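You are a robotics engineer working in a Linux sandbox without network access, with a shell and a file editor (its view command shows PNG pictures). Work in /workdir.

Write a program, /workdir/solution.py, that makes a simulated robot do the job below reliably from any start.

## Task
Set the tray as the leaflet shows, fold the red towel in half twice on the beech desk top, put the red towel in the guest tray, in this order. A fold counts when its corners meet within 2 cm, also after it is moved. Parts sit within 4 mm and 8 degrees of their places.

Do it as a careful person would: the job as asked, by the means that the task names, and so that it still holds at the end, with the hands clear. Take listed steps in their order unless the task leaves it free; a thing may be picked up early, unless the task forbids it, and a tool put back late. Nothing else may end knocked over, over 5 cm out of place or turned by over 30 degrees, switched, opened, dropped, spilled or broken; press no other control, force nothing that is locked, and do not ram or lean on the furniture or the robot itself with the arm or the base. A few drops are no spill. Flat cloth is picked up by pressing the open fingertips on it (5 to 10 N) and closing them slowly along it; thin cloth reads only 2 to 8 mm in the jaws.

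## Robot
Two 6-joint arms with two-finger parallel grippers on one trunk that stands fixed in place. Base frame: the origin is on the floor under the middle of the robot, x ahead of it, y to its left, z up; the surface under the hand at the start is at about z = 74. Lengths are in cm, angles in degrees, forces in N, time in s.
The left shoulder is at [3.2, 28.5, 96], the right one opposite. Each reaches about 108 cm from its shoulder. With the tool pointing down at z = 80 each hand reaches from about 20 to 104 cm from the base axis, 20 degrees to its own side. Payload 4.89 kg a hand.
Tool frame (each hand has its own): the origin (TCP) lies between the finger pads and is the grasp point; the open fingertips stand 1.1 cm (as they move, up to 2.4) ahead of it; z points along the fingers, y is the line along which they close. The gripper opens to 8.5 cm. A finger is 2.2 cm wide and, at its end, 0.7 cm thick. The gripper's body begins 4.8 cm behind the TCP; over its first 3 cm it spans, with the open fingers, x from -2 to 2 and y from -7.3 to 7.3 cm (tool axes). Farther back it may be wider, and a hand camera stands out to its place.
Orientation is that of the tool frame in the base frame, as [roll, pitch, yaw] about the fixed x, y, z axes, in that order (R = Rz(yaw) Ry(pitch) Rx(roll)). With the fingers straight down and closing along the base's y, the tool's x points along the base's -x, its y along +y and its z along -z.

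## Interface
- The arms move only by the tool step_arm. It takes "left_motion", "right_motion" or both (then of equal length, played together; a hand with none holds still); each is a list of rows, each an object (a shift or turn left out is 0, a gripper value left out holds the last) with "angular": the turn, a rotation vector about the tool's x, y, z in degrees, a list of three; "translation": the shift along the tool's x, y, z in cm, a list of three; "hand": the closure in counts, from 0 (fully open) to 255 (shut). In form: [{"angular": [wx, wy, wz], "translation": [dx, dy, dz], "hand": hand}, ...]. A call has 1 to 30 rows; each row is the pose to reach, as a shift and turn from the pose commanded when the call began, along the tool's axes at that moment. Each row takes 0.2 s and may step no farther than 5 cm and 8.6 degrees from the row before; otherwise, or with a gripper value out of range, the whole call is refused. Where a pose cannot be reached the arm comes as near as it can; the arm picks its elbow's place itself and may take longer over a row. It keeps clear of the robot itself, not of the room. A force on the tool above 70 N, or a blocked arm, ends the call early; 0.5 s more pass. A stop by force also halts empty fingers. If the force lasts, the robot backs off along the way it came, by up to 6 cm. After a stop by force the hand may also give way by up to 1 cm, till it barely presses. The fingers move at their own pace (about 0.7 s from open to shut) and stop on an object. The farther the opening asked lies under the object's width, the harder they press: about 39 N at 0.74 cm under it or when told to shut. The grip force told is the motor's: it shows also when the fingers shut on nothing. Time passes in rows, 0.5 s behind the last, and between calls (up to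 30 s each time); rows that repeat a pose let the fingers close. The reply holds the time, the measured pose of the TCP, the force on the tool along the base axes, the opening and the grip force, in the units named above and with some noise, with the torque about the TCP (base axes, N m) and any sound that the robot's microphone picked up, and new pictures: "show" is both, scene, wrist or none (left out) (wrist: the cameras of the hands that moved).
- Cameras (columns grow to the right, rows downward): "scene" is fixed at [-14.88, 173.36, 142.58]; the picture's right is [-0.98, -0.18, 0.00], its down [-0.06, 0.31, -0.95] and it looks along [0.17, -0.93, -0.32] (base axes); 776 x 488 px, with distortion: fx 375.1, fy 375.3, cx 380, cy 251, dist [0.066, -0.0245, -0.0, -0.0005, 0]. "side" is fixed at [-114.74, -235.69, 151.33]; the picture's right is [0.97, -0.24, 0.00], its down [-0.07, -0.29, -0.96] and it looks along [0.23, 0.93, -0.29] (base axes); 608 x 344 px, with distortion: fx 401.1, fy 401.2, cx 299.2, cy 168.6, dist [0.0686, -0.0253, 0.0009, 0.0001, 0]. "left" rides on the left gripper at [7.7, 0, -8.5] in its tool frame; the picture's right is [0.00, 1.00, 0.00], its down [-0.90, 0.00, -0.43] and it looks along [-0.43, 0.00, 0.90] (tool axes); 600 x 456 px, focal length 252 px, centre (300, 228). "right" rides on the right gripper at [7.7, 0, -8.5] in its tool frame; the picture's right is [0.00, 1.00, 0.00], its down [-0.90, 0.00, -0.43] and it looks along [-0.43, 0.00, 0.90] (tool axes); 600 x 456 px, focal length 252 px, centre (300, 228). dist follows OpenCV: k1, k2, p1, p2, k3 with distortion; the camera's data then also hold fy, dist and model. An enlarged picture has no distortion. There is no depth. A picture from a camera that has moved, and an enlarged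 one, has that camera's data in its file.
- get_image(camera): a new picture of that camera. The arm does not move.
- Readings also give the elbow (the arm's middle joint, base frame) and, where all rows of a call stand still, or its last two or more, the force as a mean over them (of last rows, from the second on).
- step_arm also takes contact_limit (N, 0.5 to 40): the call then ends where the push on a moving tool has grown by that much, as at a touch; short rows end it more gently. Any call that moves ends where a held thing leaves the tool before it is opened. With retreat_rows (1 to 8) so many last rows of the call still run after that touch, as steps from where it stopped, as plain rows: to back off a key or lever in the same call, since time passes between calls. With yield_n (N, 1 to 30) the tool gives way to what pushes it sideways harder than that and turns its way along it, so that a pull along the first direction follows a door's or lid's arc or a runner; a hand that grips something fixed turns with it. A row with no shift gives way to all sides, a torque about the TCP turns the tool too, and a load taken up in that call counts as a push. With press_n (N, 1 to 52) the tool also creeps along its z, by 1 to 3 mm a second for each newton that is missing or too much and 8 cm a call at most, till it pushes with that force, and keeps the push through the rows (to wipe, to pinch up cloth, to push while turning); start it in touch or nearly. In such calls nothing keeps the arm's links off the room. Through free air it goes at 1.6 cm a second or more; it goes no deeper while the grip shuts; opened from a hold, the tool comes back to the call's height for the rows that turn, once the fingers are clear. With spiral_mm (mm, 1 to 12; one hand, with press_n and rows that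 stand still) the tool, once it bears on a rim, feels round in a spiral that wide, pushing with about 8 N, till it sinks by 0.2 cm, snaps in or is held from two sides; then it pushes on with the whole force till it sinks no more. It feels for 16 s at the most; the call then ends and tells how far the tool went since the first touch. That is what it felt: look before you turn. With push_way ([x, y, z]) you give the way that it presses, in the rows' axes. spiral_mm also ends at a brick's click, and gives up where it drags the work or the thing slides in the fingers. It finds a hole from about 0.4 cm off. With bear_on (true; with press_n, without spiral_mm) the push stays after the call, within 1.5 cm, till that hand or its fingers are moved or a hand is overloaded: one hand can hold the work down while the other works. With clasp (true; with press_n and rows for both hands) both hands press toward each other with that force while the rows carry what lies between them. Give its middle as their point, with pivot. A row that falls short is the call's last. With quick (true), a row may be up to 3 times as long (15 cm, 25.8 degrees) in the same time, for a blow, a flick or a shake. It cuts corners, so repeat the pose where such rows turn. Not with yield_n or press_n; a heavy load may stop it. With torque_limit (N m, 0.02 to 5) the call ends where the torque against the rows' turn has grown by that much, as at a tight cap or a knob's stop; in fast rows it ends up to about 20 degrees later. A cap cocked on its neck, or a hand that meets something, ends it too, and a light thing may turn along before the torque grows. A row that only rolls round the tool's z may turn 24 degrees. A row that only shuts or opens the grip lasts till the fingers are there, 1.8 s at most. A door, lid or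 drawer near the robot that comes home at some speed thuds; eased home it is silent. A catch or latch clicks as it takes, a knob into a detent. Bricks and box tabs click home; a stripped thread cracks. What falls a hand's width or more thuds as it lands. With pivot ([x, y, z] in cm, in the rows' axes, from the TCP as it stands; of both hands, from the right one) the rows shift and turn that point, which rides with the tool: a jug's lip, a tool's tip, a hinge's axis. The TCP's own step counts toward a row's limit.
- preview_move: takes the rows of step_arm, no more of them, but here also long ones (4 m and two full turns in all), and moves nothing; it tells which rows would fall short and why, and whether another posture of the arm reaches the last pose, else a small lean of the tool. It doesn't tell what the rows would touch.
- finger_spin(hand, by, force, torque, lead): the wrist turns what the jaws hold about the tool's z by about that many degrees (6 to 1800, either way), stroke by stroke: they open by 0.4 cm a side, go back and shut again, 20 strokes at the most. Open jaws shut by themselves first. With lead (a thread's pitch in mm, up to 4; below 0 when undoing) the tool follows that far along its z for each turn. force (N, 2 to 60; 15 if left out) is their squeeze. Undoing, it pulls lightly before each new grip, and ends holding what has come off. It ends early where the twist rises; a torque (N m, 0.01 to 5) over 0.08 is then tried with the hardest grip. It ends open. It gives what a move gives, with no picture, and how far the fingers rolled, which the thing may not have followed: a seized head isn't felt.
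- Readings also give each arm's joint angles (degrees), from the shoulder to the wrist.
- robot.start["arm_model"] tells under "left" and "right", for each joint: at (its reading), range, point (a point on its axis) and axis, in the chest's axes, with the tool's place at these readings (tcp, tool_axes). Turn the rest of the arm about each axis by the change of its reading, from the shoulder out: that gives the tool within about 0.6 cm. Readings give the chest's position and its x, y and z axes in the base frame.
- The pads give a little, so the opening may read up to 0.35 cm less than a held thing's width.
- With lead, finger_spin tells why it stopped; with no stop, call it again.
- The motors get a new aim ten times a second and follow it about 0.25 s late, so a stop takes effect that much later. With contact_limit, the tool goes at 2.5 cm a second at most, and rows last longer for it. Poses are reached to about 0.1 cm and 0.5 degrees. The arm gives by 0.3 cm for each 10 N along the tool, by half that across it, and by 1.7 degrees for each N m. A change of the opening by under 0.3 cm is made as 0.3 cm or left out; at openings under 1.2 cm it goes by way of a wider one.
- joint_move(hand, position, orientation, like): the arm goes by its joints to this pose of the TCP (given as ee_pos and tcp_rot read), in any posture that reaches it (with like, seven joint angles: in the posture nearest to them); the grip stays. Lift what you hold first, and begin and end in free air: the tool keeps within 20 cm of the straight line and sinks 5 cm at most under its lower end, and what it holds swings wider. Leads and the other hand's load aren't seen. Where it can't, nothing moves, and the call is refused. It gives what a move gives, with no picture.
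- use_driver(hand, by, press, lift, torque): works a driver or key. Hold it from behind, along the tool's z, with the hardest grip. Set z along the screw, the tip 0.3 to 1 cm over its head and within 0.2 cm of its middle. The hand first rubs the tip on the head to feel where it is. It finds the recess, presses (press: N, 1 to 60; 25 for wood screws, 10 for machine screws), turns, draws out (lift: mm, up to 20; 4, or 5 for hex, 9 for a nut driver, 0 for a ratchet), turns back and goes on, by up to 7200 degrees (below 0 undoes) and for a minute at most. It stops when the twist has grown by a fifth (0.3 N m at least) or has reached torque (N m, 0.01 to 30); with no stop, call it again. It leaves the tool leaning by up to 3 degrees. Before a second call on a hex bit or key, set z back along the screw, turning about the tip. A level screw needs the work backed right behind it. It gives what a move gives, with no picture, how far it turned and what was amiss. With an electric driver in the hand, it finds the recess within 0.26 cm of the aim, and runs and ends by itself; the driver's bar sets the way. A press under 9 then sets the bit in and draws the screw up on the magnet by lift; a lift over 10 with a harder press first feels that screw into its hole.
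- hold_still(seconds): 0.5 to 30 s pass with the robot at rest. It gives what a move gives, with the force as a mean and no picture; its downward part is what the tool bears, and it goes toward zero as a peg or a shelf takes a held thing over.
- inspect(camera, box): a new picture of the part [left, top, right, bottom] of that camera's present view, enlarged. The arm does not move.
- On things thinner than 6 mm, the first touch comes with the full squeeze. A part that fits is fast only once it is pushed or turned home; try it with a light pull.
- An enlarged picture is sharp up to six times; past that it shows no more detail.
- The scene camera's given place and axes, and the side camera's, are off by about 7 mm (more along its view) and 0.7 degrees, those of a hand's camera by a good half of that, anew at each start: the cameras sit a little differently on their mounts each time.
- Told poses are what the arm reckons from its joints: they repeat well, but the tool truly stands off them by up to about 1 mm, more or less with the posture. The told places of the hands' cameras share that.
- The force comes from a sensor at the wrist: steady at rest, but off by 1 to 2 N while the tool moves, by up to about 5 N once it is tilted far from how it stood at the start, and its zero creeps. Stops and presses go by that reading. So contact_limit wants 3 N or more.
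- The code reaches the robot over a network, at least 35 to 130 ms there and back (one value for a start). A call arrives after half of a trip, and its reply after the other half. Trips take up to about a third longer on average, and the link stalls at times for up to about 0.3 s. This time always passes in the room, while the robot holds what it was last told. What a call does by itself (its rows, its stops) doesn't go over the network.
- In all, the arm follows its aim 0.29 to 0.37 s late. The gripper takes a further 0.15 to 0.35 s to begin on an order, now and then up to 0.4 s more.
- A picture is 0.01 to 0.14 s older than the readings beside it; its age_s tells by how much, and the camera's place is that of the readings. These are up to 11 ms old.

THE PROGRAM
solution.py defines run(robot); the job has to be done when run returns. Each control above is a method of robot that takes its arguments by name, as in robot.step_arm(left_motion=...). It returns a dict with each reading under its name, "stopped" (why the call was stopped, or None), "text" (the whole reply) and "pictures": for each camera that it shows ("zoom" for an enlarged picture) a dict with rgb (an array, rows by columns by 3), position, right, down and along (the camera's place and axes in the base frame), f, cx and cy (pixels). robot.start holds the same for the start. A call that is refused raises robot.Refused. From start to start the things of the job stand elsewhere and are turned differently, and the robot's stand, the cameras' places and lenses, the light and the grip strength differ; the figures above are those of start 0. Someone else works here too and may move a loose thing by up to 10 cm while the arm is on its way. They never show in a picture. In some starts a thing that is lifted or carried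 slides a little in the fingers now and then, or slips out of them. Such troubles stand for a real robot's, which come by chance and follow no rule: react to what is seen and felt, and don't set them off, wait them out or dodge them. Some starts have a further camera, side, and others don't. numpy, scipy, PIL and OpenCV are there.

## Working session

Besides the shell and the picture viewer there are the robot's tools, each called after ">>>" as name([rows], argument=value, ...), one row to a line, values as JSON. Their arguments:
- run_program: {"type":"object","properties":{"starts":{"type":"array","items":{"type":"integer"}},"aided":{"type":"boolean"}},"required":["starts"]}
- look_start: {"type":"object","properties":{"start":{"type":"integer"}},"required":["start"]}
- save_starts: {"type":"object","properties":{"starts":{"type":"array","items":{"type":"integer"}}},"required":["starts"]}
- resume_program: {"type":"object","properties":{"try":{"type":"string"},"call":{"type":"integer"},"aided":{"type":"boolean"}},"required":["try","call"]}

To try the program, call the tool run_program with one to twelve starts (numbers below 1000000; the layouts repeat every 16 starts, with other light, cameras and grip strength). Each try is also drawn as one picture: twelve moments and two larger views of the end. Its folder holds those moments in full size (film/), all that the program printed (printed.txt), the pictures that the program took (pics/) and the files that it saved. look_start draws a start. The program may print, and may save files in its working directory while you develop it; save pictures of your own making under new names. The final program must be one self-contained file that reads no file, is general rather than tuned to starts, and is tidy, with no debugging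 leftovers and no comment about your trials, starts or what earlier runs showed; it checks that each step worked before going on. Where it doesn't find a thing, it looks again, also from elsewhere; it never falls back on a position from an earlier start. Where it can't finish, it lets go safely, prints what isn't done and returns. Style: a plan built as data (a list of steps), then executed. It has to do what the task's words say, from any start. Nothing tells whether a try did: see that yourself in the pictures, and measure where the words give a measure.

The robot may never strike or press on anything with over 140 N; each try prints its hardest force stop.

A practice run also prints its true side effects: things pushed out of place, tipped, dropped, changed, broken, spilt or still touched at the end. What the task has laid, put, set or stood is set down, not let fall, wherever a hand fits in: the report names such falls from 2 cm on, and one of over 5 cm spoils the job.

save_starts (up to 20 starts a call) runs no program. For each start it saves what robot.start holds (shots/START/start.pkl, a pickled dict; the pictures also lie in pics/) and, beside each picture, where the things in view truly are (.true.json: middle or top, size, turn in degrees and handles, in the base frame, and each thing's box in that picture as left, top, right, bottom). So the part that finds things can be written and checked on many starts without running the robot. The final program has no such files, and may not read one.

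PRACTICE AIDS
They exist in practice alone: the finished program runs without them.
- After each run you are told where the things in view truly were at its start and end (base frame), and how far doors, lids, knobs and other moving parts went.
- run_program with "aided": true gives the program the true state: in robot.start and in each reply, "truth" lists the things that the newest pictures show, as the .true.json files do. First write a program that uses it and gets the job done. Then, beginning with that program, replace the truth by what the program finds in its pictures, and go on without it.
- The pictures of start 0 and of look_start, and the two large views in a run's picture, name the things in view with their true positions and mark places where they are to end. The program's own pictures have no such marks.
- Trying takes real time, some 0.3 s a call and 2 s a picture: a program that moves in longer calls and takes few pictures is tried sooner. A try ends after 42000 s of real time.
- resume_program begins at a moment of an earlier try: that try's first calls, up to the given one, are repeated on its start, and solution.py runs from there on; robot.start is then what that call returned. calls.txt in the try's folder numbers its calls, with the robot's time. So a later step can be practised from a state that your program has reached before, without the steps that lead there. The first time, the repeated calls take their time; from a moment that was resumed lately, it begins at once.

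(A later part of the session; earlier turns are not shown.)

View /workdir/view/a.png

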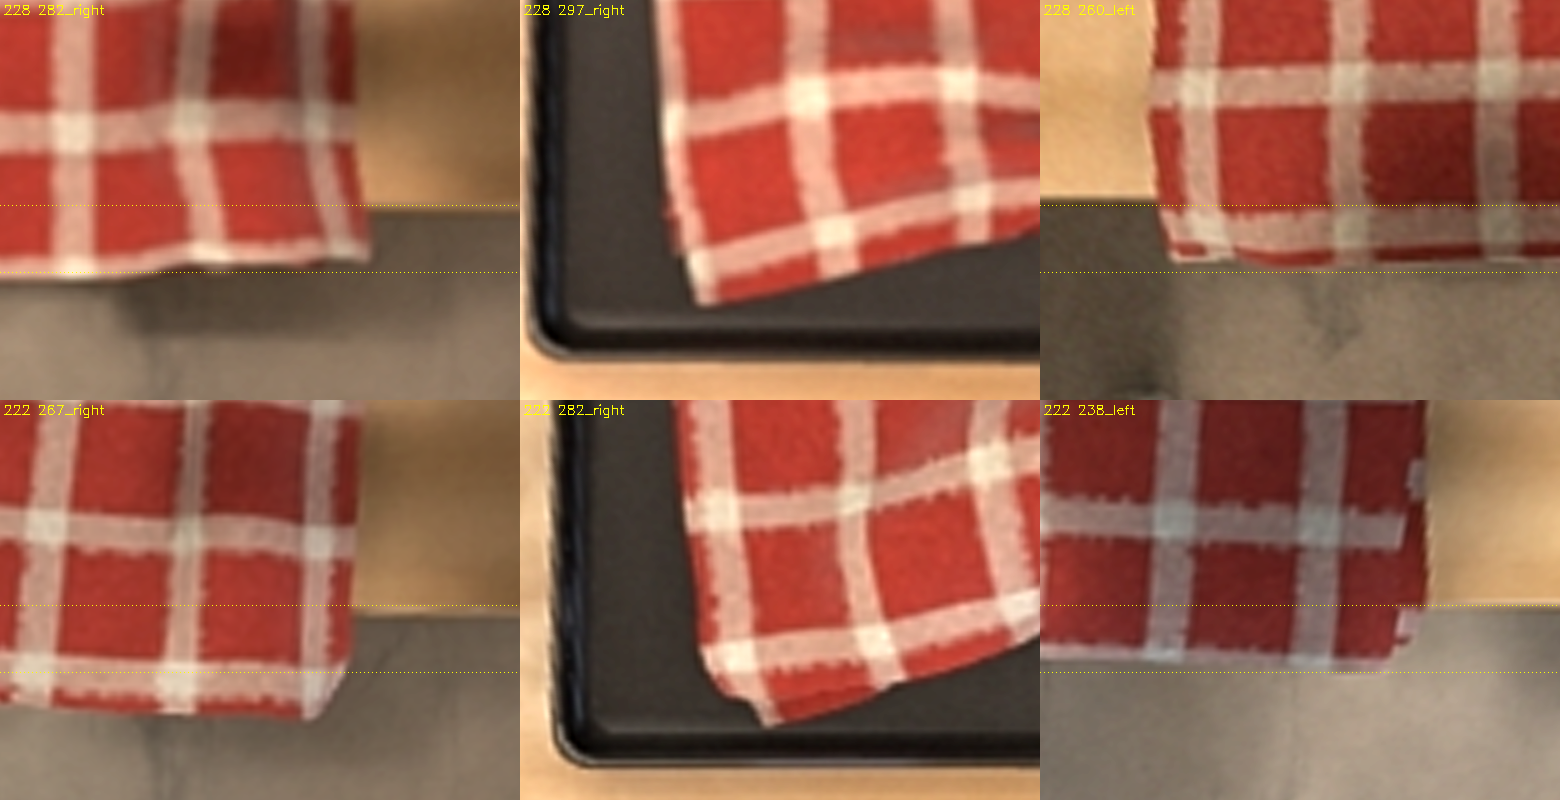

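View /workdir/runs/081_start228/film.png

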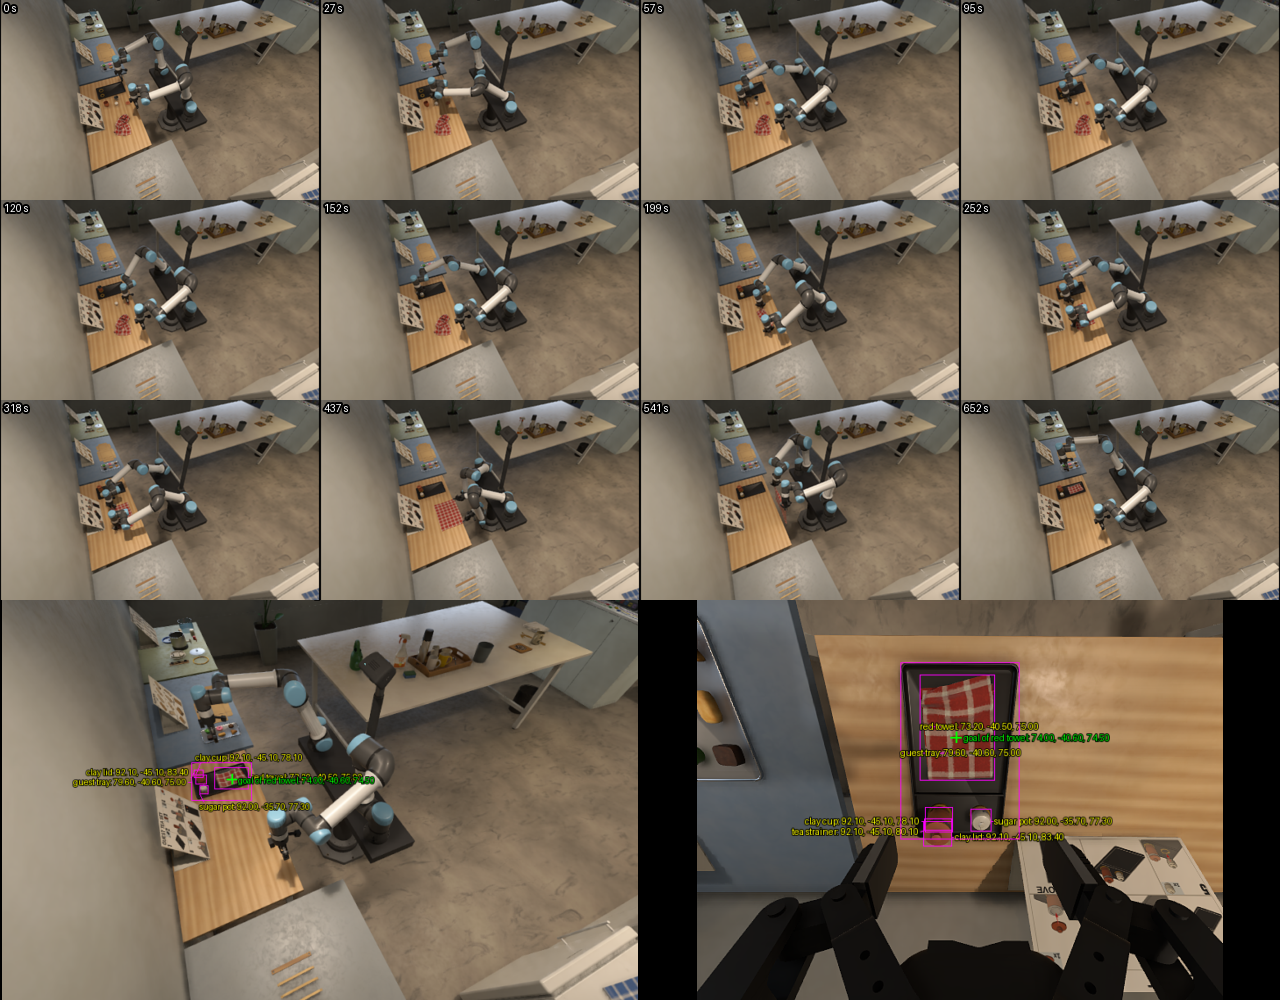

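```bash
cd /workdir && ls && wc -l src/*
```

```text
build.py
dev
mont.py
pics
runs
shots
solution.py
src
start0
truths.py
view
   28 src/a_head.py
  195 src/b_motion.py
  312 src/c_vision.py
  149 src/d_bench.py
  301 src/e_tray.py
  163 src/f_cloth.py
  633 src/g_towel.py
   76 src/h_plan.py
 1857 total
```

```bash
cd /workdir && cat src/a_head.py src/b_motion.py
```

```text
"""Set the guest tea tray, fold the red towel twice and lay it in the tray.

Lengths are in cm and angles in degrees, in the robot's base frame.  A hand's pose is the
6-vector (x, y, z, yaw, lean x, lean y): at yaw 0 the hand camera looks along +x and the jaws
close along y; the lean is the way the fingers point off the vertical, its length the angle.
"""
import itertools
from contextlib import suppress
from dataclasses import dataclass, replace
from functools import cached_property, partial
from typing import Callable, Optional

import cv2
import numpy as np
from scipy import ndimage, optimize
from scipy.spatial.transform import Rotation

HANDS = ("left", "right")
SIDE = {"left": 1.0, "right": -1.0}
UP = np.array([0.0, 0.0, 1.0])
TOOL_DOWN = np.diag([-1.0, 1.0, -1.0])
DESK_GUESS = 74.0
OPEN = 8.5
FINGER_WIDTH = 2.2


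class Trouble(Exception):
    """A step did not work out."""


# ---------------------------------------------------------------- geometry

def unit(vector):
    return np.asarray(vector, float) / max(np.linalg.norm(vector), 1e-9)


def heading(angle):
    return np.array([np.cos(np.radians(angle)), np.sin(np.radians(angle))])


def bearing(vector):
    return float(np.degrees(np.arctan2(vector[1], vector[0])))


def wrap(angle, period=360.0):
    return (angle + period / 2) % period - period / 2


def across(vector):
    return np.array([-vector[1], vector[0]])


def gap(a, b):
    return float(np.linalg.norm(np.asarray(a)[:2] - np.asarray(b)[:2]))


def turned(xy, about, angle):
    offset = xy - about
    return about + offset[0] * heading(angle) + offset[1] * heading(angle + 90.0)


def pose_at(xy, z, yaw=0.0, lean=(0.0, 0.0)):
    return np.array([xy[0], xy[1], z, yaw, lean[0], lean[1]], float)


def shifted(pose, xy=(0.0, 0.0), z=0.0):
    return pose + np.array([xy[0], xy[1], z, 0.0, 0.0, 0.0])


def swing(lean):
    return Rotation.from_rotvec([lean[1], -lean[0], 0.0], degrees=True).as_matrix()


def axes_of(pose):
    return swing(pose[4:]) @ Rotation.from_euler("z", pose[3], degrees=True).as_matrix() @ TOOL_DOWN


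def pose_of(point, axes, near_yaw):
    lean = unit(axes[:2, 2]) * np.degrees(np.arccos(np.clip(-axes[2, 2], -1.0, 1.0)))
    yaw = bearing((swing(lean).T @ axes @ TOOL_DOWN)[:, 0])
    return pose_at(point, point[2], near_yaw + wrap(yaw - near_yaw), lean)


def tip_length(opening):
    """How far the fingertips stand ahead of the TCP at this opening."""
    return float(np.interp(opening, [0.0, 2.0, 4.5, 5.8, 7.0, 8.5], [2.45, 2.42, 2.2, 1.98, 1.68, 1.1]))


def tip_pose(xy, z, opening, yaw=0.0, lean=(0.0, 0.0)):
    """The pose that puts the point between the fingertips at this place."""
    pose = pose_at(xy, z, yaw, lean)
    pose[:3] -= tip_length(opening) * axes_of(pose)[:, 2]
    return pose


# ---------------------------------------------------------------- the arms

class Arms:
    """Moves the hands along paths of poses and keeps the newest readings."""

    STILL = {"translation": [0.0, 0.0, 0.0], "angular": [0.0, 0.0, 0.0]}
    GIVE = 0.055  # how far the told pose lies under the measured one for each newton of push

    def __init__(self, robot):
        self.robot = robot
        self.reply = robot.start
        self.halt = None
        self.aim = dict.fromkeys(HANDS, np.zeros(6))
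        self.aim = {hand: self.measured(hand) for hand in HANDS}
        self.links = {hand: self._links(hand) for hand in HANDS}

    def _links(self, hand):
        model = self.robot.start["arm_model"][hand]
        point, axis = np.array(model["point"]), np.array(model["axis"])
        tcp, along = np.array(model["tcp"]), np.array(model["tool_axes"])[2]
        hinge = unit(axis[1])
        wrist = (tcp - point[5]) @ along
        centre = tcp - wrist * along

        def span(a, b):
            return np.linalg.norm(np.cross(a - b, hinge))

        return {"shoulder": point[0] + self.robot.start["chest position"], "wrist": wrist,
                "aside": (centre - point[0]) @ hinge, "offset": span(centre, point[4]),
                "length": span(point[3], point[1]) + span(point[4], point[3])}

    def spare_reach(self, hand, pose):
        """How much longer the arm could stretch at this pose."""
        link, along = self.links[hand], axes_of(pose)[:, 2]
        centre = pose[:3] - link["wrist"] * along - link["shoulder"]
        turn = bearing(centre) - np.degrees(np.arcsin(link["aside"] / np.linalg.norm(centre[:2])))
        hinge = np.append(across(heading(turn)), 0.0)
        elbow_end = centre - link["offset"] * unit(np.cross(along, hinge))
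        return link["length"] - np.linalg.norm(np.cross(elbow_end, hinge))

    def reaching(self, hand, xy, z, yaw, opening=0.0, lean=(0.0, 0.0)):
        """The pose with the fingertips' lowest edge at this place, leaning outward no more than the reach asks for.

        Where it can, it leans so that both fingertips stay level.
        """
        outward = unit(np.asarray(xy)[:2] - self.links[hand]["shoulder"][:2])
        if opening and abs(outward @ heading(yaw)) > 0.6:
            outward = heading(yaw) * np.sign(outward @ heading(yaw))
        for angle in np.arange(0.0, 50.0, 2.0):
            pose = tip_pose(xy, z, opening, yaw, np.asarray(lean) + angle * outward)
            if self.spare_reach(hand, pose) > 2.0:
                break
        return shifted(pose, z=FINGER_WIDTH / 2 * abs(axes_of(pose)[2, 0]))

    def measured(self, hand):
        axes = Rotation.from_euler("xyz", self.reply[hand + "_tcp_rot"], degrees=True).as_matrix()
        return pose_of(self.reply[hand + "_ee_pos"], axes, self.aim[hand][3])

    def pose(self, hand):
        """The pose that the hand was last told to hold."""
        return self.aim[hand].copy()

    def force(self, hand):
        return np.array(self.reply[hand + "_force"], float)

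    def opening(self, hand):
        return float(self.reply[hand + "_opening"])

    def holds_part(self, hand):
        """Whether the jaws press on something thicker than cloth."""
        return self.reply[hand + "_grasp_force"] > 6.0 and self.opening(hand) > 1.6

    def _step(self, rows, **options):
        self.reply = self.robot.step_arm(**{hand + "_motion": r for hand, r in rows.items()}, **options)
        errors = {hand: self.measured(hand) - self.aim[hand] for hand in rows}
        short = "press_n" not in options and any(np.linalg.norm(error[:3]) > 1.0 for error in errors.values())
        self.halt = self.reply["stopped"] or ("it fell short" if short else None)
        for hand, error in errors.items():
            self.aim[hand] = self.aim[hand] + (1.0 if self.halt or "press_n" in options else 0.25) * error
            if "press_n" in options:
                self.aim[hand][2] -= self.GIVE * max(self.force(hand)[2], 0.0)
        return bool(self.halt)

    @staticmethod
    def _counts(opening):
        return int(np.clip(round(255 * (1 - opening / OPEN)), 0, 255))

    def move(self, paths, step=4.5, opening=None, **options):
        """Play equally long lists of poses together.  Returns True if the move was stopped."""
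        paths = {hand: np.vstack([self.pose(hand), path]) for hand, path in paths.items()}
        legs = np.array([np.diff(path, axis=0) for path in paths.values()])
        shift = np.linalg.norm(legs[..., :3], axis=2) / step
        turn = np.hypot(legs[..., 3], np.linalg.norm(legs[..., 4:], axis=2)) / 7.5
        clock = np.append(0.0, np.cumsum(np.maximum(shift, turn).max(axis=0) + 1e-6))
        ticks = np.linspace(0.0, clock[-1], int(np.ceil(clock[-1])) + 1)[1:]
        if "contact_limit" not in options:
            ticks = np.append(ticks[:-1], clock[-1] - np.array([0.25 * ticks[0], 0.0]))
        for part in np.array_split(ticks, int(np.ceil(len(ticks) / 30))):
            rows = {}
            for hand, path in paths.items():
                poses = np.array([np.interp(part, clock, column) for column in path.T]).T
                rows[hand] = [self._row(self.aim[hand], pose, opening) for pose in poses]
                self.aim[hand] = poses[-1]
            if self._step(rows, **options):
                return True
        return False

    def _row(self, start, pose, opening):
        axes = axes_of(start)
        turn = Rotation.from_matrix(axes.T @ axes_of(pose)).as_rotvec(degrees=True)
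        row = {"translation": (axes.T @ (pose - start)[:3]).tolist(), "angular": turn.tolist()}
        return row if opening is None else dict(row, hand=self._counts(opening))

    def grip(self, hands, *openings, **options):
        """Take the jaws through these openings with the hands at rest."""
        rows = [dict(self.STILL, hand=self._counts(opening)) for opening in openings]
        return self._step({hand: rows for hand in hands}, **options)

    def grip_moving(self, ends, start, end, **options):
        """Change the opening slowly while the hands go to these poses."""
        rows, shares = {}, np.linspace(0.0, 1.0, int(abs(start - end) / 0.45) + 2)[1:]
        for hand, last in ends.items():
            first, self.aim[hand] = self.aim[hand], last
            rows[hand] = [self._row(first, first + share * (last - first), start + share * (end - start)) for share in shares]
        return self._step(rows, **options)

    def rest(self, hands, rows=2, **options):
        return self._step({hand: [self.STILL] * rows for hand in hands}, **options)
```

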